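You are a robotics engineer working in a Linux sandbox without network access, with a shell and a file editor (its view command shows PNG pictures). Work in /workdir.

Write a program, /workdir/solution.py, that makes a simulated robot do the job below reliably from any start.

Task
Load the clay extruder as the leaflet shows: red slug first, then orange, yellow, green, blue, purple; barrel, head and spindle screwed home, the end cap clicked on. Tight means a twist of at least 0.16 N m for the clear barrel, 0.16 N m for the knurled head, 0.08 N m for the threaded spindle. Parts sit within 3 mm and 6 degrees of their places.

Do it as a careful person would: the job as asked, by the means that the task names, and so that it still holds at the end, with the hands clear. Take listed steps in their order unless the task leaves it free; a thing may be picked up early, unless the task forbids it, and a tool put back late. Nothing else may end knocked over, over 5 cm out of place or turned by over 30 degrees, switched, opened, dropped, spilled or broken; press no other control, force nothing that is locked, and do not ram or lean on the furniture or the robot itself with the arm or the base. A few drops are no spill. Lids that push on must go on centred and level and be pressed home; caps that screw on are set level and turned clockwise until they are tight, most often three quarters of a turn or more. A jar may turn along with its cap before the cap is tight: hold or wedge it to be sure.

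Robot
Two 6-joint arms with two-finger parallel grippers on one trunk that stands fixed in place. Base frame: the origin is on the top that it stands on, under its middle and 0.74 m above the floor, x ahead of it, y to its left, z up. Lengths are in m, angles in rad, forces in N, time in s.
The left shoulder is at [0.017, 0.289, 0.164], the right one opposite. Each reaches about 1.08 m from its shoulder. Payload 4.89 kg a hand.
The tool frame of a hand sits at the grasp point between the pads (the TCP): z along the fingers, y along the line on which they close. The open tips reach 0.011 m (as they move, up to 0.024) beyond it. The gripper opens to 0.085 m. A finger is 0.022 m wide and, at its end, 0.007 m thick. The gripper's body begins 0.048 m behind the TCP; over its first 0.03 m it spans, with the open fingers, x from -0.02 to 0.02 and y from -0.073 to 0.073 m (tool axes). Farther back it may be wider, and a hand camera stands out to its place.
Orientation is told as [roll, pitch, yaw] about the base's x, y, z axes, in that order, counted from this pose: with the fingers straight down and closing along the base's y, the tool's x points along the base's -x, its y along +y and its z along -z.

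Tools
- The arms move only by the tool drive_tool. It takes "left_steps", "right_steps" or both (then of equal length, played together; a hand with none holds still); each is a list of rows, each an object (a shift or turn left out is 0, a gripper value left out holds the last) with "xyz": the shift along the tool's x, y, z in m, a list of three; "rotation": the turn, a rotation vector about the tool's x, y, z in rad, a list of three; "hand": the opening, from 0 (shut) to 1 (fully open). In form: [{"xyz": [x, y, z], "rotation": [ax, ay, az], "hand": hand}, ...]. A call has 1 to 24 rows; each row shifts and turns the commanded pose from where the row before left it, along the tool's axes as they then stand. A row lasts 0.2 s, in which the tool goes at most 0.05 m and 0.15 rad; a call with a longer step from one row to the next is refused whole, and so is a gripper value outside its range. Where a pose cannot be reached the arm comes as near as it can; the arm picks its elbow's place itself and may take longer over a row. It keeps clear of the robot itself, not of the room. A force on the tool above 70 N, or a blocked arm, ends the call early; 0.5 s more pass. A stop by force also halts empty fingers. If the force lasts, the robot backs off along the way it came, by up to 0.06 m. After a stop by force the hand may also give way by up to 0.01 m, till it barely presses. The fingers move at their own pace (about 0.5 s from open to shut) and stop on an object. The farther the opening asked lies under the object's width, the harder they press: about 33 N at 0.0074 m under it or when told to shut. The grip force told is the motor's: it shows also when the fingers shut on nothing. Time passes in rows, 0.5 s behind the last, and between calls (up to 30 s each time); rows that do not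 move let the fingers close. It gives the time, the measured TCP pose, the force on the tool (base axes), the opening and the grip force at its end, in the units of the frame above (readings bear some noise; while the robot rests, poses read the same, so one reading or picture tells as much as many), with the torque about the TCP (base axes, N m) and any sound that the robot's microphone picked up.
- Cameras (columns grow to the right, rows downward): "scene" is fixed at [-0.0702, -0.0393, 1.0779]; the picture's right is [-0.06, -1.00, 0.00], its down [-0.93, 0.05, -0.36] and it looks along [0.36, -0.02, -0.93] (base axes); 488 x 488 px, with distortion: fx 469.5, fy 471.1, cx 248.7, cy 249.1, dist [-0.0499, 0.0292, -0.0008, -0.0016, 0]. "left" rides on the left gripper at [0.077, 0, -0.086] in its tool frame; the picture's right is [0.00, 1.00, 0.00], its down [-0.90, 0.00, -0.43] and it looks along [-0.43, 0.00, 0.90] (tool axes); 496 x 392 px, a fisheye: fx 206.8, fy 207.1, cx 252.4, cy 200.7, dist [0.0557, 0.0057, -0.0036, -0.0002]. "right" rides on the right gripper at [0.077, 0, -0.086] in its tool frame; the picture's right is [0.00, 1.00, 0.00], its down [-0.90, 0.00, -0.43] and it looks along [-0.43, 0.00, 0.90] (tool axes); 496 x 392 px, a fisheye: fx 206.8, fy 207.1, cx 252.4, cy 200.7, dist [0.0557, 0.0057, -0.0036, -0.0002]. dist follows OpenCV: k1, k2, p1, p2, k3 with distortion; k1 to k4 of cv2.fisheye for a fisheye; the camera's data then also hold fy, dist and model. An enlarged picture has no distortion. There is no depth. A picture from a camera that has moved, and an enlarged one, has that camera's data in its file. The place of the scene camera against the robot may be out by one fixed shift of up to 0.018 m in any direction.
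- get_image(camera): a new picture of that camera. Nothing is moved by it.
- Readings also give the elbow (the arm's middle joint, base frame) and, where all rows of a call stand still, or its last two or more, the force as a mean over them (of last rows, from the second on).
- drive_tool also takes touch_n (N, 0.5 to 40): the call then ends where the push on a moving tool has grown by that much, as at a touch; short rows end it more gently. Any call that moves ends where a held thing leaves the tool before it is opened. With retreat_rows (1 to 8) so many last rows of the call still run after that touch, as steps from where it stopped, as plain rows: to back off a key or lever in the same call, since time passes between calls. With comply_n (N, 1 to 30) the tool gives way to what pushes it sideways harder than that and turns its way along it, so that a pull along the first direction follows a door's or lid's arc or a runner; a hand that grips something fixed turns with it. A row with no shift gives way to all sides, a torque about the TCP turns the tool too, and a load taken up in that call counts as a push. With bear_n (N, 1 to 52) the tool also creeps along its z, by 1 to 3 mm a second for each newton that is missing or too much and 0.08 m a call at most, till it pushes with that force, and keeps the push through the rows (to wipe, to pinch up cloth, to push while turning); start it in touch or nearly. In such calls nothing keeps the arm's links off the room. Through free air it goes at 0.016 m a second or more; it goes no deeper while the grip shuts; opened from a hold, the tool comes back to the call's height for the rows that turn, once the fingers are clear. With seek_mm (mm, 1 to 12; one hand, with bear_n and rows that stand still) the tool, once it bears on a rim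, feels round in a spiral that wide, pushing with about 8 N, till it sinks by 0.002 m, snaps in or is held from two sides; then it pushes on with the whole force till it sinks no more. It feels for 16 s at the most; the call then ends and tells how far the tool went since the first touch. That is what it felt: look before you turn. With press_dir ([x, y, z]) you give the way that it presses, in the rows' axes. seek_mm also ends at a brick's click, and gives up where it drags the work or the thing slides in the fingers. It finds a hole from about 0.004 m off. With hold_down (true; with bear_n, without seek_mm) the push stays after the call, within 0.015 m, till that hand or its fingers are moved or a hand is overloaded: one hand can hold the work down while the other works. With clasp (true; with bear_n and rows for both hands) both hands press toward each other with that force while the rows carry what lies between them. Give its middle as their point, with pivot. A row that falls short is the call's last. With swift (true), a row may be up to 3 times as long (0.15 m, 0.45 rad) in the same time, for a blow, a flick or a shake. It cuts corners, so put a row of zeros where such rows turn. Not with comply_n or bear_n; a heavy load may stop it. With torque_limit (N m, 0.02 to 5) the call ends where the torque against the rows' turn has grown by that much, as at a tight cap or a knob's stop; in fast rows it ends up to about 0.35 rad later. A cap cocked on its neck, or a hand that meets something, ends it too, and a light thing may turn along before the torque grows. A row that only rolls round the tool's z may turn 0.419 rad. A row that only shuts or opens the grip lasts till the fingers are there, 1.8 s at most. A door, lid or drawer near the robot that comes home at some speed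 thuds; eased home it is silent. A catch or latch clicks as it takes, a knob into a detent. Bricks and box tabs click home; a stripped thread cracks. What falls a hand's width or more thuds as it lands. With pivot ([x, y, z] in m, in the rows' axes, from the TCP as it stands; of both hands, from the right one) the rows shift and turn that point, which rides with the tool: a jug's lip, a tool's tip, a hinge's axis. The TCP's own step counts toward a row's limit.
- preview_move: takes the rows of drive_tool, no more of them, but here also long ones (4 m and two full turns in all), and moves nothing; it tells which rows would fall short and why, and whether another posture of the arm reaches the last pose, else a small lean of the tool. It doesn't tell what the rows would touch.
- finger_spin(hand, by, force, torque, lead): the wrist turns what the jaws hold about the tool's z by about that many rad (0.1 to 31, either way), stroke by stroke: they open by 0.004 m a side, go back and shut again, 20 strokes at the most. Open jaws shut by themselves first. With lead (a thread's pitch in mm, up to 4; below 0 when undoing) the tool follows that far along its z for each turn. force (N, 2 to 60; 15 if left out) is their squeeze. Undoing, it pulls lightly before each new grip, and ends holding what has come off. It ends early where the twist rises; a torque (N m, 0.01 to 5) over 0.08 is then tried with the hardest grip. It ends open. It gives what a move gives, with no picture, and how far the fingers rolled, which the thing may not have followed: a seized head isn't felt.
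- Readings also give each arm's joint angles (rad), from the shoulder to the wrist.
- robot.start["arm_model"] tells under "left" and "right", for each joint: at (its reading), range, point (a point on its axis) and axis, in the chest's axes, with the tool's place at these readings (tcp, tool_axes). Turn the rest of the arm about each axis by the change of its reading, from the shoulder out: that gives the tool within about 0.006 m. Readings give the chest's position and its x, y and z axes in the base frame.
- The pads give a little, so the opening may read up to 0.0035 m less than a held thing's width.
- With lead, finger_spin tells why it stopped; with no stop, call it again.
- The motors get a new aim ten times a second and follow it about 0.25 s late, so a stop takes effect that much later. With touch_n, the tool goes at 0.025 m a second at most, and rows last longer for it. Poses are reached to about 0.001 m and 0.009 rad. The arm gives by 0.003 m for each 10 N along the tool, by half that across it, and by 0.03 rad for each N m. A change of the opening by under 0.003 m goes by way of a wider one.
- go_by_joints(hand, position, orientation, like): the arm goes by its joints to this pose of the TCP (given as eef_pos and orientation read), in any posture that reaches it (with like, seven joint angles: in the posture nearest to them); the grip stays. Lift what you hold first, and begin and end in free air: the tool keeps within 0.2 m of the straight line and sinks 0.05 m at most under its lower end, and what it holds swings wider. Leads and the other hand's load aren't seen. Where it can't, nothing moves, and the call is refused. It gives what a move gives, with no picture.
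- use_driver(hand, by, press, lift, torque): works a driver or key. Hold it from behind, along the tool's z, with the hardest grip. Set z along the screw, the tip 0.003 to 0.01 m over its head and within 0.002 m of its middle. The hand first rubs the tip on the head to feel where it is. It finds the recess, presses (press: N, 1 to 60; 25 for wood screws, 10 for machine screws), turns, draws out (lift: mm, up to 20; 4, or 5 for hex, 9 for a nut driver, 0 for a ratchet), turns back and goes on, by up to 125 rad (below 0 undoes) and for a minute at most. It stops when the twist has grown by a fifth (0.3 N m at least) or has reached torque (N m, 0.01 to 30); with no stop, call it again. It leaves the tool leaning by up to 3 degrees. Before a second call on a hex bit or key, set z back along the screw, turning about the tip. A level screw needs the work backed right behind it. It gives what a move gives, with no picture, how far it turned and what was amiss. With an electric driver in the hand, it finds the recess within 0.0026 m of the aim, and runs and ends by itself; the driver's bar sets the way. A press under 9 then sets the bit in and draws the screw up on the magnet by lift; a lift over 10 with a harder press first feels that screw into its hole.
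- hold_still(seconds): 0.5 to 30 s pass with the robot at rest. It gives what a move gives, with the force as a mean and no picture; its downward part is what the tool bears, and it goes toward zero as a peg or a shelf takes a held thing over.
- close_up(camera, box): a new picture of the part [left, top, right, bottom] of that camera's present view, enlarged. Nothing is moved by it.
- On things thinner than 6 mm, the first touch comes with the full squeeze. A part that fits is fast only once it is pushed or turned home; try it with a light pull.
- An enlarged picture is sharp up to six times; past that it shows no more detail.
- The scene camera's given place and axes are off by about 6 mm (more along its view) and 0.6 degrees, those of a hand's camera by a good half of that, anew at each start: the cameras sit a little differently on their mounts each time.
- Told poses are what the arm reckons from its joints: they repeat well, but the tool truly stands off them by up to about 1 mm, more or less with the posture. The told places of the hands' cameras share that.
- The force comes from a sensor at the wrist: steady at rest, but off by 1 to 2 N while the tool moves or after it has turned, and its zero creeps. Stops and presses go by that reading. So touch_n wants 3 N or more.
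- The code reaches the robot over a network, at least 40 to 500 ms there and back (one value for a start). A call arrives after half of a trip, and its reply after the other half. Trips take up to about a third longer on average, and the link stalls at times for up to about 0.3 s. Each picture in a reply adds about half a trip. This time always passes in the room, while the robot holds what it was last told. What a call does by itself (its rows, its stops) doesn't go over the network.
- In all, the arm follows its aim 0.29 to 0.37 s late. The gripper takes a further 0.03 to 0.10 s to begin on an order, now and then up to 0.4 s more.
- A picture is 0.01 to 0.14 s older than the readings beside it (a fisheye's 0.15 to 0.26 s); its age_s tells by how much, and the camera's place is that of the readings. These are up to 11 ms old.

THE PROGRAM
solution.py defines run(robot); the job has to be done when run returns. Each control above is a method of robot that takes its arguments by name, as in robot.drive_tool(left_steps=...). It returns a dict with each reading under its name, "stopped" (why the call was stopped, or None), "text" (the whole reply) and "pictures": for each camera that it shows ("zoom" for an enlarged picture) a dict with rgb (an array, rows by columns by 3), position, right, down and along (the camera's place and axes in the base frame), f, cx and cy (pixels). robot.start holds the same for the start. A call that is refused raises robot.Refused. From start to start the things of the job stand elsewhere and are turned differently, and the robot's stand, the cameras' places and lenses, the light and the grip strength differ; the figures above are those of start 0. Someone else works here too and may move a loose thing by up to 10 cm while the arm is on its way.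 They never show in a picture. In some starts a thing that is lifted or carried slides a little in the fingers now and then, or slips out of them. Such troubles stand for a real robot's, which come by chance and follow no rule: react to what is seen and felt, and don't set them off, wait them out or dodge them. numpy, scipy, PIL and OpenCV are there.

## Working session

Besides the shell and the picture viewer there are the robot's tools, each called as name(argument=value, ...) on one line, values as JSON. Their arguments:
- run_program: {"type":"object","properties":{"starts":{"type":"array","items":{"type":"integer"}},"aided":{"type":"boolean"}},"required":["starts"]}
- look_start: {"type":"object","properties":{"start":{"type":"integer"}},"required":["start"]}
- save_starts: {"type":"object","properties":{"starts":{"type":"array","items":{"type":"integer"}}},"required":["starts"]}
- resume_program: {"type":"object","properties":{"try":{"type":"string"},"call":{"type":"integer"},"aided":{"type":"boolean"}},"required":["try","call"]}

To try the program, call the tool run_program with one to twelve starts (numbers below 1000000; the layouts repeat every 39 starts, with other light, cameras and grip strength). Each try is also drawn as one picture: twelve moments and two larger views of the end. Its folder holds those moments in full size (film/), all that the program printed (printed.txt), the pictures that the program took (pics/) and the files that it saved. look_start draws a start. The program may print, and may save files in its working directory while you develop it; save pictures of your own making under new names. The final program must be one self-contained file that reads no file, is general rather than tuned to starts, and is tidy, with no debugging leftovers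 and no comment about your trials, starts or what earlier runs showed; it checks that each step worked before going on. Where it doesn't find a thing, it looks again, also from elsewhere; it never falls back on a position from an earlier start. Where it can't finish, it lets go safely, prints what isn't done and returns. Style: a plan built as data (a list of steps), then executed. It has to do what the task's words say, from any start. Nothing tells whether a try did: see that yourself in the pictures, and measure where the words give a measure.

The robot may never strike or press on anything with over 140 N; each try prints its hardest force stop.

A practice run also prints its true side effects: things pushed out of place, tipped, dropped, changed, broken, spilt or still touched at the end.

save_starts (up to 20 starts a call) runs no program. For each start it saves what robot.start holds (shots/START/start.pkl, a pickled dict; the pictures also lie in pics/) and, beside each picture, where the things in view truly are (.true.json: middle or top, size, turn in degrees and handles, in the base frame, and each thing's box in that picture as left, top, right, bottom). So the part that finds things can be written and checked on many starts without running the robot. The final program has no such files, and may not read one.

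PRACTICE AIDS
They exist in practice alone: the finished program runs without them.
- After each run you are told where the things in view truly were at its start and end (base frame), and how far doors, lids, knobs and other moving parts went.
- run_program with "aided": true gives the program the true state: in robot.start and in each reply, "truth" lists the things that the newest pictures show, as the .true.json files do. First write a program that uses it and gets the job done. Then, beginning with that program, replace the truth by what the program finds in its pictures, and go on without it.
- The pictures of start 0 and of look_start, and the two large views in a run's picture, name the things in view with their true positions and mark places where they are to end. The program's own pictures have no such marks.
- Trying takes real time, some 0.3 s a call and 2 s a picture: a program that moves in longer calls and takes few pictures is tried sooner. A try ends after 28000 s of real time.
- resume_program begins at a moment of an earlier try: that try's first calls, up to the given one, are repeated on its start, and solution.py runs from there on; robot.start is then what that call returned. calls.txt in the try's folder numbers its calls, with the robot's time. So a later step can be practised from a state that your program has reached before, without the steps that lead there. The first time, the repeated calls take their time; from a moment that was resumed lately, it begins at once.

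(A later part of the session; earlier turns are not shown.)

```bash
cd /workdir && ls && wc -l src/* && cat build.sh && cat src/k0*.py src/kp*.py src/k1*.py
```

```text
build.sh
dev
last.sh
mont.py
pics
runs
shots
sm.py
solution.py
src
src_bak1
src_bak2
src_bak3
start0
tmp
  163 src/k0.py
  206 src/k1.py
   80 src/k2.py
  246 src/k3.py
  148 src/k4.py
  311 src/k5.py
  209 src/k6.py
  111 src/kp.py
 1474 total
#!/bin/bash
cd /workdir; cat src/k0.py src/kp.py src/k1.py src/k2.py src/k3.py src/k4.py $(ls src/k5.py src/k6.py 2>/dev/null) "$@" > solution.py; python3 -m py_compile solution.py && rm -rf __pycache__
"""Loads the clay extruder with the right arm, guided by the camera on its hand and by touch.

The parts are all round, so each is found by fitting its outline to pictures from two sides. Every move through
the room is checked against a model of the arm and of what has been seen. `make_plan` lists the steps, `Fitter`
carries them out and checks them, and a step that goes wrong is started afresh.
"""
import re
from contextlib import contextmanager, suppress
from itertools import cycle, islice
from typing import NamedTuple

import cv2
import numpy as np
from scipy.optimize import least_squares
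from scipy.spatial.transform import Rotation

UP = np.array([0.0, 0.0, 1.0])
FINGERS_DOWN = np.diag([-1.0, 1.0, -1.0])
MAX_OPENING = 0.085
CAMERA_IN_TOOL = np.array([0.077, 0.0, -0.086])
YAWS = np.radians(np.arange(-180, 180, 15))


def unit(v):
    return v / np.linalg.norm(v, axis=-1, keepdims=True)


def turn(vector):
    return Rotation.from_rotvec(vector).as_matrix()


def tool_axes(yaw, lean=0.0):
    """Fingers down, leant toward the camera's side by `lean`, then turned about the vertical by `yaw`."""
    return turn(np.multiply.outer(yaw, UP)) @ FINGERS_DOWN @ turn(np.multiply.outer(lean, [0.0, 1.0, 0.0]))


def grid(*values):
    return [axis.ravel() for axis in np.meshgrid(*values)]


def tip_reach(opening):
    return float(np.interp(opening, [0.0, 0.022, 0.038, 0.055, 0.085], [0.024, 0.024, 0.0228, 0.0202, 0.011]))


def hand_spheres(opening):
    """Spheres (x, y, z, radius; tool frame) that cover the gripper and its camera."""
    side, tip = opening / 2, tip_reach(opening)
    finger = [(x, side + 0.004, tip - 0.004, 0.004) for x in (-0.0075, 0.0, 0.0075)]
    finger += [(x, side + 0.006, tip - 0.013, 0.006) for x in (-0.006, 0.006)]
    finger += [(x, side + 0.008, tip - 0.026, 0.008) for x in (-0.005, 0.005)]
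    finger += [(0.0, side + 0.014, tip - 0.041, 0.014), (0.0, side + 0.018, tip - 0.056, 0.018),
               (0.0, 0.046, -0.062, 0.021), (0.0, 0.048, -0.085, 0.022)]
    body = [(0.0, 0.0, -0.072, 0.026), (0.0, 0.0, -0.105, 0.041), (0.0, 0.0, -0.13, 0.042),
            (-0.028, 0.0, -0.094, 0.033), (0.05, 0.0, -0.115, 0.026), (0.08, 0.0, -0.097, 0.028)]
    return np.array(finger + [(x, -y, z, r) for x, y, z, r in finger] + body)


class Chain:
    """Closed-form kinematics of one arm. The left arm is the mirror image of the right one."""

    UPPER, FORE, SHOULDER, ELBOW, OFFSET, WRIST, TOOL = 0.425, 0.392, 0.138, 0.007, 0.134, 0.1, 0.242

    def __init__(self, hand, start):
        model = start['arm_model'][hand]
        self.mirror = np.array([1.0, 1.0 if hand == 'right' else -1.0, 1.0])
        self.base = np.add(model['point'][0], start['chest position'])
        self.limits = np.delete(np.array(model['range']), 2, 0)

    def frames(self, q):
        q = np.atleast_2d(q)
        sin, cos = (lambda a: np.sin(a)[:, None]), (lambda a: np.cos(a)[:, None])
        ahead = cos(q[:, 0]) * [1, 0, 0] + sin(q[:, 0]) * [0, 1, 0]
        across = np.cross(UP, ahead)
        fore, pitch = q[:, 1] + q[:, 2], q[:, 1] + q[:, 2] - q[:, 3]
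        elbow = self.ELBOW * across + self.UPPER * (sin(q[:, 1]) * ahead + cos(q[:, 1]) * UP)
        wrist1 = elbow + self.FORE * (sin(fore) * ahead + cos(fore) * UP)
        wrist2 = wrist1 + (self.OFFSET - self.ELBOW) * across
        link = cos(pitch) * ahead - sin(pitch) * UP
        wrist3 = wrist2 + self.WRIST * link
        z = cos(q[:, 4]) * across - sin(q[:, 4]) * np.cross(link, across)
        x = -cos(q[:, 5]) * link - sin(q[:, 5]) * np.cross(z, link)
        axes = np.stack([x, np.cross(z, x), z], -1) * np.outer(self.mirror, self.mirror)
        points = np.stack([elbow, wrist1, wrist2, wrist3, wrist3 + self.TOOL * z]) * self.mirror + self.base
        return points, across * self.mirror, axes

    def forward(self, q):
        points, _, axes = self.frames(q)
        return points[-1], axes

    def inverse(self, p, axes):
        """Joint angles with the elbow up; NaN where the pose is out of reach."""
        axes = np.reshape(axes, (-1, 3, 3)) * np.outer(self.mirror, self.mirror)
        x, z = axes[..., 0], axes[..., 2]
        dot = lambda a, b: (a * b).sum(-1)
        wrist3 = (np.atleast_2d(p) - self.base) * self.mirror - self.TOOL * z
        with np.errstate(invalid='ignore', divide='ignore'):
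            q0 = np.arctan2(wrist3[:, 1], wrist3[:, 0]) - np.arcsin(self.OFFSET / np.hypot(*wrist3[:, :2].T))
            q0 = (q0 + np.pi) % (2 * np.pi) - np.pi
            ahead = np.stack([np.cos(q0), np.sin(q0), 0 * q0], -1)
            across = np.cross(UP, ahead)
            q4 = np.arccos(dot(z, across))
            pitch = np.arctan2(-dot(z, ahead), -z[..., 2])
            link = np.cos(pitch)[:, None] * ahead - np.sin(pitch)[:, None] * UP
            wrist2 = wrist3 - self.WRIST * link
            out, up = dot(wrist2, ahead), wrist2[:, 2]
            q2 = np.arccos((out ** 2 + up ** 2 - self.UPPER ** 2 - self.FORE ** 2) / (2 * self.UPPER * self.FORE))
            q1 = np.arctan2(out, up) - np.arctan2(self.FORE * np.sin(q2), self.UPPER + self.FORE * np.cos(q2))
            q5 = np.arctan2(-dot(x, np.cross(z, link)), -dot(x, link))
        return np.stack([q0, q1, q2, q1 + q2 - pitch, q4, q5], -1)

    def allows(self, q, spare=0.08):
        inside = ((q > self.limits[:, 0] + spare) & (q < self.limits[:, 1] - spare)).all(-1)
        return inside & (q[..., 2] > 0.35) & (np.sin(q[..., 4]) > 0.35)

    def spheres(self, q, tool):
        """The links as spheres: those up to the elbow, the forearm's, and those from the wrist on."""
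        (elbow, wrist1, wrist2, wrist3, tcp), across, axes = self.frames(q)
        base = np.broadcast_to(self.base, elbow.shape)
        z, shoulder = axes[..., 2], self.SHOULDER * across

        def row(a, b, count, radius):
            centres = a[:, None] + (b - a)[:, None] * np.linspace(0, 1, count)[:, None]
            return np.concatenate([centres, np.full(centres.shape[:2] + (1,), radius)], -1)

        root = [row(base - 0.15 * UP, base - 0.12 * UP, 2, 0.075), row(base - 0.06 * UP, base + 0.03 * UP, 3, 0.062),
                row(base + 0.4 * shoulder, base + 1.15 * shoulder, 4, 0.063),
                row(base + shoulder, elbow + shoulder, 10, 0.054), row(elbow, elbow + 1.1 * shoulder, 4, 0.062)]
        held = np.einsum('nij,kj->nki', axes, tool[:, :3]) + tcp[:, None]
        end = [row(wrist1 - 0.02 * across, wrist2, 5, 0.044), row(wrist2 + 0.2 * (wrist2 - wrist3), wrist3, 4, 0.044),
               row(wrist3 - 0.025 * z, wrist3 + 0.085 * z, 4, 0.044),
               np.concatenate([held, np.broadcast_to(tool[:, 3:], held.shape[:2] + (1,))], -1)]
        return np.concatenate(root, 1), row(elbow, wrist1 + 0.02 * (wrist1 - elbow), 11, 0.06), np.concatenate(end, 1)


def gap_between(a, b):
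    """Smallest gap between two sets of spheres, pose by pose."""
    distance = np.linalg.norm(a[..., :, None, :3] - b[..., None, :, :3], axis=-1)
    return (distance - a[..., :, None, 3] - b[..., None, :, 3]).min((-1, -2))


def box_distance(points, centre, half, yaw=0.0):
    outside = np.abs((points - centre) @ turn(UP * yaw)) - half
    return np.linalg.norm(np.maximum(outside, 0), axis=-1) + np.minimum(outside.max(-1), 0)


def corner_distance(out, up):
    return np.hypot(np.maximum(out, 0), np.maximum(up, 0)) + np.minimum(np.maximum(out, up), 0)


def post_distance(points, xy, radius, top):
    return corner_distance(np.linalg.norm(points[..., :2] - xy[:2], axis=-1) - radius, points[..., 2] - top)


def ball_distance(points, balls):
    return np.min([np.linalg.norm(points - ball[:3], axis=-1) - ball[3] for ball in balls], 0)


def trunk_distance(points):
    mast = unit(np.array([-0.22, 0.0, 1.0]))
    offset = points - 0.1 * UP
    to_mast = np.linalg.norm(offset - np.maximum(offset @ mast, 0)[..., None] * mast, axis=-1) - 0.02
    return np.minimum.reduce([to_mast, post_distance(points, np.zeros(2), 0.051, 0.09),
                              box_distance(points, [-0.018, 0.0, 0.097], [0.096, 0.03, 0.013])])


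FACE, BORE, SIDE = range(3)
LEVEL = np.radians(9)
LYING = -tool_axes(*grid(np.radians(np.arange(0, 360, 5)), [1.57]))[..., 2]
LEANING = -tool_axes(*grid(YAWS[::2], [0.4, 0.7, 1.1]))[..., 2]
COLOURS = {'grey': (0.0, 0.0), 'wood': (0.15, -0.26), 'brass': (0.22, -0.86), 'red': (0.9, -0.02),
           'orange': (0.58, -0.55), 'yellow': (0.15, -0.98), 'green': (-0.52, -0.32), 'teal': (-0.7, 0.04),
           'blue': (-0.3, 0.51), 'purple': (0.36, 0.63)}


class Pose(NamedTuple):
    """Where a round part is: the middle of its top face, and its axis from foot to top."""
    face: np.ndarray
    axis: np.ndarray

    @property
    def tilt(self):
        return float(np.arccos(np.clip(self.axis[2], -1, 1)))


class Part(NamedTuple):
    """A round part, as sections (radius, from, to), with the radii of the `bores` in its face and in its foot.

    Heights count from the top face of the first section, which is the one that is gripped, `grip` deep.
    """
    name: str
    colour: str
    body: tuple
    bores: tuple = (0.0, 0.0)
    grip: float = 0.006
    metal: bool = False
    bevel: float = 0.0

    @property
    def radius(self):
        return self.body[0][0]

    @property
    def height(self):
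        return -min(low for _, low, _ in self.body)

    @property
    def top(self):
        return max(high for _, _, high in self.body)

    @property
    def gape(self):
        """The opening with which the fingers go round it."""
        return 2 * self.radius + 0.016

    @property
    def slender(self):
        return self.height > 0.05

    @property
    def reversible(self):
        return self.bores[0] == self.bores[1] and not self.slender

    @property
    def extent(self):
        return float(np.hypot(self.height, self.radius))

    def drop(self, axis):
        """How far its lowest point lies under the middle of its face."""
        rise = axis[..., 2]
        flat = np.sqrt(np.maximum(1 - rise ** 2, 0))
        return np.max([radius * flat - np.minimum(low * rise, high * rise) for radius, low, high in self.body], 0)

    def resting(self, near, axis):
        """The pose with this axis that rests on the same ground as an upright one with its face at `near`."""
        return Pose(near + [*(axis[:2] * self.height / 2), self.drop(axis) - self.height], axis)

    def standing(self, pose):
        """Where its face would be if it stood upright on the same ground."""
        return 2 * pose.face - self.resting(pose.face, pose.axis).face

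    def flipped(self, pose):
        return Pose(pose.face - self.height * pose.axis, -pose.axis)

    def readings(self, pose):
        """The pose, and its mirror image where a lying part may as well be taken by its other end."""
        return [pose, self.flipped(pose)] if self.reversible and pose.axis[2] < 0.35 else [pose]

    def middle(self, pose):
        return pose.face - pose.axis * self.height / 2

    def distance(self, pose, points):
        up = (points - pose.face) @ pose.axis
        out = np.sqrt(np.maximum(((points - pose.face) ** 2).sum(-1) - up ** 2, 0))
        return np.min([corner_distance(out - radius, np.maximum(up - high, low - up))
                       for radius, low, high in self.body], 0)


def slug(colour):
    return Part(colour + ' slug', colour, ((0.0105, -0.012, 0.0),), bevel=0.0015)


SOCKET = Part('socket', 'grey', ((0.015, -0.012, 0.0),), (0.0115, 0.0), metal=True)
DIE = Part('die', 'brass', ((0.0108, -0.011, 0.0),), (0.00485, 0.00485), 0.0065, metal=True)
RING = Part('seal ring', 'grey', ((0.01425, -0.008, 0.0),), (0.01125, 0.01125), 0.0055)
BARREL = Part('barrel', 'grey', ((0.014, -0.011, 0.0), (0.0118, -0.087, -0.011), (0.019, -0.111, -0.087)),
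              (0.01125, 0.0), 0.028, metal=True)
SLUGS = [slug(colour) for colour in ('red', 'orange', 'yellow', 'green', 'blue', 'purple')]
PISTON = Part('piston', 'grey', ((0.0109, -0.015, 0.0), (0.011, -0.0087, -0.0063)), grip=0.005)
HEAD = Part('head', 'grey', ((0.01875, -0.022, 0.0),), (0.0045, 0.015), 0.017, metal=True)
SPINDLE = Part('spindle', 'grey', ((0.011, -0.01, 0.0), (0.004, 0.0, 0.021), (0.004, -0.082, -0.01)), grip=0.011,
               metal=True)
WHEEL = Part('hand wheel', 'grey', ((0.027, -0.012, 0.0),), (0.00475, 0.00475), 0.008)
CAP = Part('end cap', 'teal', ((0.009, -0.015, 0.0),), (0.0, 0.0044), 0.01, bevel=0.002)
PARTS = [DIE, RING, BARREL, *SLUGS, PISTON, HEAD, SPINDLE, WHEEL, CAP]


class Trouble(Exception):
    """A step did not go as it should; it may be worth another attempt."""


class Room:
    """What the arm keeps clear of, as named distance functions."""

    def __init__(self):
        self.solids = {'table': lambda points: points[..., 2] + 0.0005,
                       'trunk': lambda points: trunk_distance(points) - 0.004}

    def distance(self, points, ignore=()):
        return np.min([solid(points) for name, solid in self.solids.items() if name not in ignore], 0)


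class Arm:
    """One arm: its commanded pose, collision-checked moves and the gripper."""

    def __init__(self, robot, hand, room):
        self.robot, self.hand, self.room = robot, hand, room
        self.chain = Chain(hand, robot.start)
        self.reading = robot.start
        self.aim = self.pose
        self.load = np.zeros((0, 4))
        self.sounds = ''

    @property
    def pose(self):
        axes = Rotation.from_euler('xyz', self.reading[self.hand + '_orientation']).as_matrix() @ FINGERS_DOWN
        return np.array(self.reading[self.hand + '_eef_pos']), axes

    @property
    def opening(self):
        return self.reading[self.hand + '_opening']

    @property
    def joints(self):
        return self.chain.inverse(*self.aim)[0]

    def shape(self):
        return np.vstack([hand_spheres(self.opening), self.load])

    def clearance(self, q, tool=None, ignore=()):
        """The room to spare at each of these joint angles; negative where they will not do."""
        q = np.atleast_2d(q)
        spare = np.full(len(q), -1.0)
        allowed = self.chain.allows(q)
        if allowed.any():
            root, fore, end = self.chain.spheres(q[allowed], self.shape() if tool is None else tool)
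            own = end[:, :13 + len(hand_spheres(0.0))]
            moving = np.concatenate([root[:, 5:], fore, end], 1)
            moving[:, :root.shape[1] - 5 + fore.shape[1] + 13, 3] += 0.012
            spare[allowed] = np.minimum.reduce([
                (self.room.distance(moving[..., :3], ignore) - moving[..., 3]).min(1),
                gap_between(own, root[:, :19]) - 0.031, gap_between(end, root[:, :19]),
                gap_between(own[:, 9:], fore) - 0.01])
        return spare

    def line(self, start, goal, count=None):
        """Joint angles along the straight line between two poses."""
        swing = Rotation.from_matrix(start[1].T @ goal[1]).as_rotvec()
        count = count or int(max(np.linalg.norm(goal[0] - start[0]) / 0.012, np.linalg.norm(swing) / 0.06)) + 2
        share = np.linspace(0, 1, count)[:, None]
        q = self.chain.inverse(start[0] + share * (goal[0] - start[0]), start[1] @ turn(share * swing))
        return q if np.abs(np.diff(q, axis=0)).max() < 1.0 else q * np.nan

    def route(self, start, goal, tool=None, ignore=()):
        """Legs of joint angles that lead clear of everything from one pose to another, or None."""
        def sweep(a, b):
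            qa, qb = self.chain.inverse(*a)[0], self.chain.inverse(*b)[0]
            return np.linspace(qa, qb, int(np.nan_to_num(np.abs(qb - qa).max()) / 0.025) + 2)

        def raised(pose, height):
            return np.array([pose[0][0], pose[0][1], max(pose[0][2], height)]), pose[1]

        def backed(pose, way):
            return pose[0] - way * pose[1][:, 2], pose[1]

        def options():
            yield [self.line(start, goal)]
            yield [sweep(start, goal)]
            lowest = min(start[0][2], goal[0][2])
            for height in lowest + np.arange(0.03, 0.4, 0.04):
                a, b = raised(start, height), raised(goal, height)
                for middle in (self.line, sweep):
                    yield [self.line(start, a), middle(a, b), self.line(b, goal)]
            for way in (0.0, 0.04, 0.09, 0.15):
                a, b = backed(start, way), backed(goal, way)
                yield [self.line(start, a), sweep(a, b), self.line(b, goal)]
                for place in ([0.3, -0.2, 0.34], [0.25, 0.0, 0.4], [0.38, -0.45, 0.34]):
                    for yaw in (0.0, 1.5, -1.5):
                        via = (np.array(place) * self.chain.mirror, tool_axes(yaw))
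                        yield [self.line(start, a), sweep(a, via), sweep(via, b), self.line(b, goal)]

        ends = self.clearance(np.vstack([self.chain.inverse(*start), self.chain.inverse(*goal)]), tool, ignore)
        if ends[1] < -0.002:
            return None
        for legs in options():
            legs = [leg for leg in legs if not np.abs(leg[0] - leg[-1]).max() < 1e-6] or legs[:1]
            q = np.vstack(legs)
            if np.isnan(q).any():
                continue
            places = self.chain.forward(q)[0]
            gone, left = (np.linalg.norm(places - pose[0], axis=1) for pose in (start, goal))
            needed = np.minimum(np.minimum(ends[0] + 0.04 * gone, ends[1] + 0.04 * left), 0.015) - 0.003
            if (self.clearance(q, tool, ignore) >= needed).all():
                return legs
        return None

    def ranked(self, places, axes, cost, spare):
        """The poses that have room to spare, as (cost, index), the best first."""
        effort = np.abs(self.chain.inverse(places, axes) - self.joints) @ [0.1, 0.1, 0.1, 0.1, 0.1, 0.04]
        cost = np.where(spare > 0, cost + np.nan_to_num(effort) - 40 * np.minimum(spare, 0.015), np.inf)
        return [(cost[i], i) for i in np.argsort(cost)[:25] if np.isfinite(cost[i])]

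    def call(self, tool, **arguments):
        """Calls one of the robot's controls that gives readings."""
        try:
            self.reading = getattr(self.robot, tool)(**arguments)
        except self.robot.Refused as refusal:
            self.aim = self.pose
            raise Trouble(f'the robot refused: {refusal}') from None
        self.sounds += ' '.join(re.findall(r'heard:.*', self.reading['text']))
        if 'left the tool' in self.reading['text']:
            self.aim = self.pose
            raise Trouble('it slipped out of the fingers')
        return self.reading

    def rows(self, rows, **options):
        return self.call('drive_tool', **{self.hand + '_steps': rows}, **options)

    def drive(self, places, axes, **options):
        """Drives through these poses, one a row. Tells whether the last was reached without a stop."""
        for first in range(0, len(places), 24):
            rows, origin = [], self.aim[0]
            for place, frame in zip(places[first:first + 24], axes[first:first + 24]):
                rows.append({'xyz': (self.aim[1].T @ (place - self.aim[0])).tolist(),
                             'rotation': Rotation.from_matrix(self.aim[1].T @ frame).as_rotvec().tolist()})
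                self.aim = (place, frame)
            reply = self.rows(rows, **options)
            if reply['stopped'] and "on the row's line" in reply['text'] and np.linalg.norm(self.aim[0] - origin) > 0:
                way = unit(self.aim[0] - origin)
                self.aim = (origin + way * ((self.pose[0] - origin) @ way), self.aim[1])
                return False
            astray = Rotation.from_matrix(self.aim[1].T @ self.pose[1]).magnitude()
            if reply['stopped'] or np.linalg.norm(self.pose[0] - self.aim[0]) > 0.005 or astray > 0.04:
                self.aim = self.pose
                return False
        return True

    def shift(self, place, axes=None, stride=0.02, **options):
        """A straight, unchecked move, for short ways."""
        axes = self.aim[1] if axes is None else axes
        swing = Rotation.from_matrix(self.aim[1].T @ axes).as_rotvec()
        count = int(max(np.linalg.norm(place - self.aim[0]) / stride, np.linalg.norm(swing) / 0.1)) + 1
        share = np.linspace(0, 1, count + 1)[1:, None]
        return self.drive(self.aim[0] + share * (place - self.aim[0]), self.aim[1] @ turn(share * swing), **options)

    def follow(self, q):
        """Drives along a leg of joint angles, easing in and out."""
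        places, axes = self.chain.forward(q)
        turned = Rotation.from_matrix(np.swapaxes(axes[:-1], 1, 2) @ axes[1:]).magnitude()
        effort = np.max([np.linalg.norm(np.diff(places, axis=0), axis=1) / 0.036, turned / 0.125,
                         np.abs(np.diff(q, axis=0)).max(1) / 0.16], 0)
        effort = np.r_[0, np.cumsum(effort + 1e-9)]
        count = int(effort[-1]) + 1
        pace = np.r_[0.5, np.ones(count - 1), 0.5] if count > 1 else np.ones(1)
        marks = np.cumsum(pace) / pace.sum() * effort[-1]
        return self.drive(*self.chain.forward(np.stack([np.interp(marks, effort, angle) for angle in q.T], 1)))

    def travel(self, place, axes, ignore=()):
        legs = self.route(self.aim, (np.asarray(place, float), axes), ignore=ignore)
        if legs is None:
            raise Trouble('no clear way for the arm')
        for leg in legs:
            if not self.follow(leg):
                raise Trouble('the arm stopped on its way')

    def settle(self, within=0.0007):
        """In free air: takes out what is left between the wanted and the measured pose."""
        wanted = self.aim
        for _ in range(3):
            place, axes = self.pose
            offset, swing = wanted[0] - place, Rotation.from_matrix(axes.T @ wanted[1]).as_rotvec()
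            if np.linalg.norm(offset) < within and np.linalg.norm(swing) < 0.011:
                break
            share = 1.0 if np.linalg.norm(offset) > 0.002 else 0.6
            self.aim = (wanted[0] - share * offset, wanted[1] @ turn(-swing * (np.linalg.norm(swing) > 0.011)))
            self.shift(*wanted)

    def grip(self, width):
        self.rows([{'hand': float(np.clip(width / MAX_OPENING, 0, 1))}])
        return self.opening

    def seek(self, force, reach_mm):
        """Presses straight down and feels round for a hole."""
        self.rows([{}] * 3, bear_n=force, seek_mm=reach_mm, press_dir=(-UP @ self.aim[1]).tolist())
        self.aim = self.pose

    def spin(self, by, pitch, torque):
        """Turns what is held along its thread. Gives how far the fingers rolled, and whether it got that tight."""
        text = self.call('finger_spin', hand=self.hand, by=by, force=20, torque=torque, lead=1000 * pitch)['text']
        self.aim = self.pose
        return float(re.search(r'fingers rolled: (\S+)', text)[1]), 'rose to the torque' in text
```

```bash
cd /workdir && cat src/k2*.py src/k3*.py
```

```text
def camera_axes(picture):
    return np.array([picture[way] for way in ('right', 'down', 'along')])


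class View:
    """An enlarged picture of a hand camera, with its pose corrected for how the camera sits on its mount."""

    def __init__(self, picture, told, mount, cast):
        red, green, blue = np.moveaxis(np.log(cv2.GaussianBlur(np.float32(picture['rgb']), (0, 0), 1.0) + 15), -1, 0)
        self.tones = np.dstack([(red + green + blue) / 3, red - green, blue - green]) - cast
        self.focal, self.middle = picture['f'], np.array([picture['cx'], picture['cy']])
        self.told = told
        self.correct(mount)

    def correct(self, mount):
        self.position = self.told[0] + mount[:3] @ self.told[1]
        self.axes = turn(mount[3:]).T @ self.told[1]

    def project(self, points):
        seen = (points - self.position) @ self.axes.T
        return self.middle + self.focal * seen[..., :2] / np.maximum(seen[..., 2:], 1e-3)

    def rays(self, pixels):
        flat = (pixels - self.middle) / self.focal
        return unit(np.concatenate([flat, np.ones(flat.shape[:-1] + (1,))], -1) @ self.axes)

    def sample(self, image, points):
        """The image's values where these points (rows by columns) appear; NaN outside the picture."""
        pixels = self.project(points).astype(np.float32)
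        return cv2.remap(image, pixels, None, cv2.INTER_LINEAR, borderValue=(np.nan,) * 4)


class Eye:
    """The camera on an arm's hand."""

    def __init__(self, arm):
        self.arm, self.mount, self.cast = arm, np.zeros(6), np.zeros(3, np.float32)
        self.lens = arm.robot.get_image(camera=arm.hand)['pictures'][arm.hand]
        self.axes_in_tool = camera_axes(self.lens) @ arm.pose[1]

    def shoot(self, target, span):
        """An enlarged picture of what lies within `span` of the target."""
        self.arm.call('hold_still', seconds=0.5)
        place, axes = self.arm.pose
        seen = self.axes_in_tool @ ((target - place) @ axes - CAMERA_IN_TOOL)
        angle = np.arctan2(np.hypot(*seen[:2]), seen[2])
        bent = angle * (1 + self.lens['dist'][0] * angle ** 2)
        middle = np.array([self.lens['cx'], self.lens['cy']]) + self.lens['f'] * bent * unit(seen[:2] + 1e-9)
        half = int(np.clip(self.lens['f'] * np.arctan(span / np.linalg.norm(seen)), 30, 150))
        column, row = np.clip(middle, half, np.array(self.lens['rgb'].shape[1::-1]) - half).astype(int).tolist()
        box = [column - half, row - half, column + half, row + half]
        picture = self.arm.robot.close_up(camera=self.arm.hand, box=box)['pictures']['zoom']
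        ways = camera_axes(picture)
        return View(picture, (place + ways.T @ self.axes_in_tool @ CAMERA_IN_TOOL, ways), self.mount, self.cast)

    def aim(self, target, distance, slant=0.0, yaw=None, ignore=(), shun=()):
        """Takes the camera to where it has a free view of the target, about `slant` off the vertical."""
        arm = self.arm
        yaws, slants, offs, farther = grid(YAWS, [-0.9, -0.65, -0.4, -0.2, 0.0, 0.2, 0.4], [0.0, 0.2, 0.4], [1, 1.4])
        axes, sight = tool_axes(yaws, offs - slants), tool_axes(yaws, -slants)[..., 2]
        cameras = target - distance * farther[:, None] * sight
        places = cameras - axes @ CAMERA_IN_TOOL
        q = arm.chain.inverse(places, axes)
        spare = arm.clearance(q)
        way = target - np.linspace(0.02, distance, 14)[:, None] * sight[:, None]
        upper_arm = arm.chain.spheres(q, arm.load)[0]
        free = np.minimum(arm.room.distance(way, ('table', 'unseen', 'other things', *ignore)).min(1),
                          gap_between(np.insert(way, 3, 0.0, -1), upper_arm) - 0.08 * distance)
        cost = 2 * np.abs(np.abs(slants) - slant) + 0.5 * np.abs(offs - slants) + farther
        cost += 100 * np.clip(0.014 - free, 0, None)
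        if yaw is not None:
            cost += 1 - np.cos(yaws - yaw)
        for view in shun:
            cost += 10 * np.clip(0.35 - np.linalg.norm(unit(target - view.position) - sight, axis=1), 0, None)
        for _, i in arm.ranked(places, axes, cost, spare):
            if arm.route(arm.aim, (places[i], axes[i])):
                return arm.travel(places[i], axes[i])
        raise Trouble('no place to look from')


def likeness(view, colour):
    """How well each pixel has this colour, from 0 to 1."""
    tint, wanted = view.tones[..., 1:], np.array(COLOURS[colour])
    strength = np.clip(tint @ wanted / (wanted @ wanted + 1e-6), 0.75, 1.7)
    off = np.linalg.norm(tint - strength[..., None] * wanted, axis=-1) / (0.1 + 0.08 * np.linalg.norm(wanted))
    return np.float32(1 / (1 + off ** 4))


def edge_tones(view, part):
    """The tones in which the part's outline stands out. A bevelled part is told by its colour alone."""
    if not part.bevel:
        return view.tones * np.float32([1.0, 1.3, 1.3])
    wanted, tint = np.array(COLOURS[part.colour]), view.tones[..., 1:]
    return np.float32(np.dstack([0.05 * view.tones[..., 0], 1.5 * np.minimum(tint @ wanted / (wanted @ wanted), 0.7),
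                                 0.5 * tint @ (unit(wanted)[::-1] * [1, -1])]))


def across(axis):
    first = unit(np.cross(axis, [1.0, 0.0, 0.0] if abs(axis[0]) < 0.8 else [0.0, 1.0, 0.0]))
    return np.array([first, np.cross(axis, first)])


def rim(pose, radius, height, count):
    angles = np.linspace(0, 2 * np.pi, count, endpoint=False)
    outward = np.stack([np.cos(angles), np.sin(angles)], 1) @ across(pose.axis)
    return pose.face + height * pose.axis + radius * outward, outward


def outline(part, pose, camera, whole=True):
    """The part's edges that show from the camera: points, tangents and kinds (FACE, BORE, SIDE).

    Of a bevelled part only the silhouette counts; unless `whole`, only the top face does.
    """
    found = []
    for radius, low, high in part.body if whole else part.body[:1]:
        for height, way in ((high - part.bevel, 1), (low + part.bevel, -1))[:1 + whole]:
            points, outward = rim(pose, radius, height, 48)
            sight = unit(camera - points)
            end, side = way * (sight @ pose.axis) > 0, (sight * outward).sum(1) > 0
            shows = end ^ side if part.bevel and whole else end | side
            kind = FACE if part.bevel or (radius == part.radius and way * unit(camera - pose.face) @ pose.axis > 0.3) \
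                else SIDE
            found.append((points[shows], np.cross(pose.axis, outward[shows]), kind))
        sight = camera - pose.face - (low + high) / 2 * pose.axis
        aside = np.linalg.norm(np.cross(pose.axis, sight))
        count = int(7 * min((high - low) / radius, 4) * aside / np.linalg.norm(sight))
        for way in (1, -1) if whole and count else ():
            heights = np.linspace(low, high, count + 2)[1:-1, None]
            points = pose.face + heights * pose.axis + way * radius * np.cross(pose.axis, sight) / aside
            found.append((points, np.tile(pose.axis, (count, 1)), FACE if part.bevel else SIDE))
    for bore, end in zip(part.bores, (pose, part.flipped(pose))):
        if bore and not part.bevel and unit(camera - end.face) @ end.axis > 0.3:
            points, outward = rim(end, bore, 0.0, 36)
            found.append((points, np.cross(end.axis, outward), BORE))
    points, tangents, kinds = zip(*found)
    points, kinds = np.vstack(points), np.repeat(kinds, [len(each) for each in points])
    free = (part.distance(pose, points + 0.002 * unit(camera - points)) > -0.0002 - part.bevel) | part.slender
    return points[free], np.vstack(tangents)[free], kinds[free]


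def edge_field(tones, step):
    """Per pixel, the direction of the edge there as a doubled angle, about 1 long on a clear edge."""
    tones = np.nan_to_num(cv2.GaussianBlur(tones, (0, 0), 0.8), nan=np.inf, posinf=np.inf)
    with np.errstate(invalid='ignore'):
        down, right = np.gradient(tones, axis=(0, 1))
        xx, yy, xy = (right * right).sum(2), (down * down).sum(2), (right * down).sum(2)
        field = np.dstack([xx - yy, 2 * xy]) / (xx + yy + step ** 2)[..., None]
    return np.nan_to_num(field, posinf=0, neginf=0).astype(np.float32)


def slide(image, kernel):
    return cv2.filter2D(image, -1, np.float32(kernel), borderType=cv2.BORDER_CONSTANT)


def search(view, part, near, reach, axes, whole=True):
    """Slides the part's outline over the view, level with `near`, for each axis. Gives (score, pose) for each."""
    step = 0.0007 if not (whole and part.slender) else 0.001
    half = int((reach + 0.008 + (0.7 * part.extent if whole and part.slender else 1.3 * part.radius)) / step)
    rows, columns = np.mgrid[-half:half + 1, -half:half + 1]
    level = near + step * np.dstack([columns, rows, 0 * rows])
    field = edge_field(view.sample(edge_tones(view, part), level), 0.035)
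    paint = np.nan_to_num(view.sample(likeness(view, part.colour), level))
    camera = view.position if whole else near + 0.4 * UP

    def flatten(points):
        sight = points - camera
        return (camera + sight * (near[2] - camera[2]) / sight[:, 2:] - near)[:, :2] / step

    found = []
    for axis in axes:
        pose = part.resting(near, axis)
        points, tangents, kinds = outline(part, pose, camera, whole)
        pixels = flatten(points)
        along = unit(flatten(points + 1e-4 * tangents) - pixels)
        size = int(np.abs(pixels).max()) + 7
        pixels = np.round(pixels + size).astype(int)
        normal = np.stack([along[:, 1] ** 2 - along[:, 0] ** 2, -2 * along[:, 0] * along[:, 1]], 1)
        weight = np.where(kinds == SIDE, 0.6, 1.0)[:, None]
        edges = np.zeros((2 * size + 1, 2 * size + 1, 2), np.float32)
        np.add.at(edges, (pixels[:, 1], pixels[:, 0]), normal * weight / weight.sum())
        patch = np.zeros(edges.shape[:2], np.uint8)
        stands = axis[2] > 0.99
        sections = [(part.radius, 0.0, 0.0)] if not whole or (part.metal and stands) else part.body
        for radius, *heights in sections:
            ends = np.vstack([rim(pose, radius, end - part.bevel * np.sign(end + 1e-6), 24)[0] for end in heights])
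            cv2.fillConvexPoly(patch, cv2.convexHull(np.round(flatten(ends) + size).astype(int)), 1)
        border = cv2.dilate(patch, np.ones((11, 11))) - cv2.dilate(patch, np.ones((3, 3)))
        if (kinds == BORE).any():
            cv2.fillConvexPoly(patch, cv2.convexHull(pixels[kinds == BORE]), 0)
        inside, outside = (slide(paint, mask / mask.sum()) for mask in (patch, border))
        lines = slide(field[..., 0], edges[..., 0]) + slide(field[..., 1], edges[..., 1])
        if part.colour != 'grey':
            score = 0.5 * (lines * inside + inside - outside)
        elif stands or not part.slender:
            score = lines * (0.4 + 0.6 * inside)
        else:
            score = (lines + 0.6 * inside) * (1 - outside) ** 2
        score[np.maximum(np.abs(rows), np.abs(columns)) * step > reach] = 0
        for _ in range(1 if whole else 3):
            row, column = np.unravel_index(score.argmax(), score.shape)
            found.append((float(score[row, column]), Pose(pose.face + level[row, column] - near, axis)))
            cv2.circle(score, (int(column), int(row)), int(part.radius / step), 0, -1)
    return found


def meeting_point(views, points):
    """Where the lines of sight to these points, one for each view, come nearest to one another."""
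    sights = unit(np.array([point - view.position for view, point in zip(views, points)]))
    flat = np.eye(3) - sights[:, :, None] * sights[:, None]
    return np.linalg.solve(flat.sum(0) + 1e-4 * np.eye(3), np.einsum('nij,nj->i', flat, points) + 1e-4 * points[0])


def match(part, views, near, axes, reach, slack, whole=True):
    """The pose, with about one of these axes, that fits the views best, and how well it does (0 to 1)."""
    found = [search(view, part, near, reach, axes, whole)[:len(axes)] for view in views]
    scores, results = np.mean([[score for score, _ in each] for each in found], 0), []
    for i in np.argsort(-scores)[:4]:
        pose = Pose(meeting_point(views, np.array([each[i][1].face for each in found])), axes[i])
        pose, fits = refine(part, pose, views, slack, whole)
        score = scores[i]
        if len(axes) > 1:
            score = max(score, np.mean([search(view, part, part.standing(pose), 0.002, [pose.axis])[0][0]
                                        for view in views]))
        fit = score if whole and part.slender else np.nanmean(fits[:, :3 if pose.tilt > 2 * LEVEL else 2])
        results.append((float(np.sqrt(max(score * fit, 0))), pose))
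    return max(results, key=lambda each: each[0])


def measure(part, views, near, propped):
    """The part's pose from close views, with how well it fits them. It may stand or lie, and lean if `propped`."""
    slack = [0.003, 0.003, 0.004]
    ways_up = [part] if part.reversible or part.slender else [part, part._replace(bores=part.bores[::-1])]
    found = [match(each, views, near, [UP], 0.02, [*slack, 0.15 if propped else 0.03], not part.slender)
             for each in ways_up]
    if not any(quality > (0.8 if part.bevel else 0.68) and pose.tilt < LEVEL for quality, pose in found):
        for axes in [LYING] if part.slender else [LYING[::2], LEANING]:
            quality, pose = match(part, views, near, axes, 0.02, [*slack, 0.15])
            found.append((quality - 0.15 * (pose.tilt < 1.2 and not propped), pose))
    return max(found, key=lambda each: each[0])


def righted(part, pose, view):
    """The pose or its mirror image, by which of the part's two bores a slanting view of one end shows."""
    near = pose if (view.position - pose.face) @ pose.axis > 0 else part.flipped(pose)
    face, foot = (refine(Part('bore', 'grey', ((bore, 0.0, 0.0),)), near, [view], [0.001] * 4, False)[1][0, FACE]
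                  if bore else 0.45 for bore in part.bores)
    return part.flipped(near) if foot > face else near


def find_edges(view, tones, points, tangents, band):
    """For each point of an outline: the strongest edge within `band` of it, its normal and how clear it is."""
    pixels = view.project(points)
    along = unit(view.project(points + 1e-4 * tangents) - pixels)
    normals = along[:, ::-1] * [1, -1]
    scale = view.focal / np.linalg.norm(points.mean(0) - view.position)
    offsets = np.linspace(-1, 1, 41) * (band + 0.0002) * scale
    strips = [pixels[:, None] + offsets[:, None] * normals[:, None] + aside * 0.0003 * scale * along[:, None]
              for aside in (-1, 0, 1)]
    strip = np.mean([cv2.remap(tones, np.float32(each), None, cv2.INTER_LINEAR, borderValue=(np.nan,) * 4)
                     for each in strips], 0)
    lag = int(np.clip(round(0.0002 * scale / (offsets[1] - offsets[0])), 1, 8))
    change = np.nan_to_num(np.linalg.norm(strip[:, 2 * lag:] - strip[:, :-2 * lag], axis=2))
    offsets, each = offsets[lag:-lag], np.arange(len(points))
    best = np.clip((change * (1 - 0.4 * (offsets / offsets[-1]) ** 2)).argmax(1), 1, len(offsets) - 2)
    before, peak, after = (change[each, best + i] for i in (-1, 0, 1))
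    finer = np.clip(0.5 * (after - before) / np.maximum(2 * peak - before - after, 1e-6), -1, 1)
    clear = peak ** 2 / (peak ** 2 + 0.08 ** 2) * (peak > 1.3 * np.median(change, axis=1))
    return pixels + (offsets[best] + finer * (offsets[1] - offsets[0]))[:, None] * normals, normals / scale, clear


def refine(part, pose, views, slack, whole=True, bands=(0.002, 0.001, 0.0007)):
    """Fits the part's outline to the views' edges. `slack` is how far the pose may be off in x, y, z and tilt.

    Gives the pose and, per view, the share of its face, bore and side edges that were found where they belong.
    """
    first, sideways, images = pose, across(pose.axis), [edge_tones(view, part) for view in views]
    spread = np.r_[slack, slack[-1], 0.0002, np.full(2 * len(views), 0.0003 * (len(views) > 1))]
    guess = np.zeros(len(spread))

    def gaps(x, pairs):
        x = x * spread
        swing = turn(x[3:5] @ sideways)
        for view, astray, (points, outward, _, edges, normals, _) in zip(views, x[6:].reshape(-1, 2), pairs):
            moved = (points + x[5] * outward) @ swing.T + first.face + x[:3] + astray @ view.axes[:2]
            yield ((view.project(moved) - edges) * normals).sum(1)

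    def misfit(x, pairs):
        off = np.concatenate(list(gaps(x, pairs))) / 0.00015
        weight = np.concatenate([pair[5] * np.where(pair[2] == SIDE, 0.3, 1.0) for pair in pairs])
        return np.r_[np.sign(off) * np.sqrt(0.2 * weight * np.log1p(off ** 2)), x]

    for band in bands:
        pairs, swing = [], turn(guess[3:5] * spread[3:5] @ sideways)
        for view, tones, astray in zip(views, images, (guess * spread)[6:].reshape(-1, 2)):
            points, tangents, kinds = outline(part, pose, view.position, whole)
            outward = np.cross(tangents, pose.axis) * (kinds == FACE)[:, None]
            pairs.append(((points - pose.face) @ swing, outward @ swing, kinds,
                          *find_edges(view, tones, points + astray @ view.axes[:2], tangents, band)))
        guess = least_squares(misfit, guess, args=(pairs,), method='lm').x
        pose = Pose(first.face + guess[:3] * spread[:3], turn(guess[3:5] * spread[3:5] @ sideways) @ first.axis)
    fits = [(np.abs(gap) < 0.0004) * pair[5] for gap, pair in zip(gaps(guess, pairs), pairs)]
    return pose, np.array([[fit[pair[2] == kind].mean() if kind in pair[2] else np.nan for kind in (FACE, BORE, SIDE)]
                           for fit, pair in zip(fits, pairs)])


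class Shape(NamedTuple):
    score: float
    cell: tuple
    yaw: float


def find_shape(layer, step, inside, outside, yaws):
    """The best place and yaw in a map for a shape: 1 within the `inside` boxes and 0 within the `outside` ones."""
    size = int(max(np.abs(box).max() for box in inside + outside) * 1.2 / step) + 4
    offsets = step * np.moveaxis(np.mgrid[-size:size + 1, -size:size + 1], 0, -1)
    found = []
    for yaw in yaws:
        local = offsets @ turn(UP * yaw)[:2, :2]
        masks = [np.any([((local >= box[0::2]) & (local <= box[1::2])).all(-1) for box in boxes], 0)
                 for boxes in (inside, outside)]
        score = cv2.filter2D(layer, -1, np.float32(masks[0] / masks[0].sum() - masks[1] / masks[1].sum()))
        cell = np.unravel_index(score.argmax(), score.shape)
        found.append(Shape(float(score[cell]), cell, yaw))
    return max(found)
```

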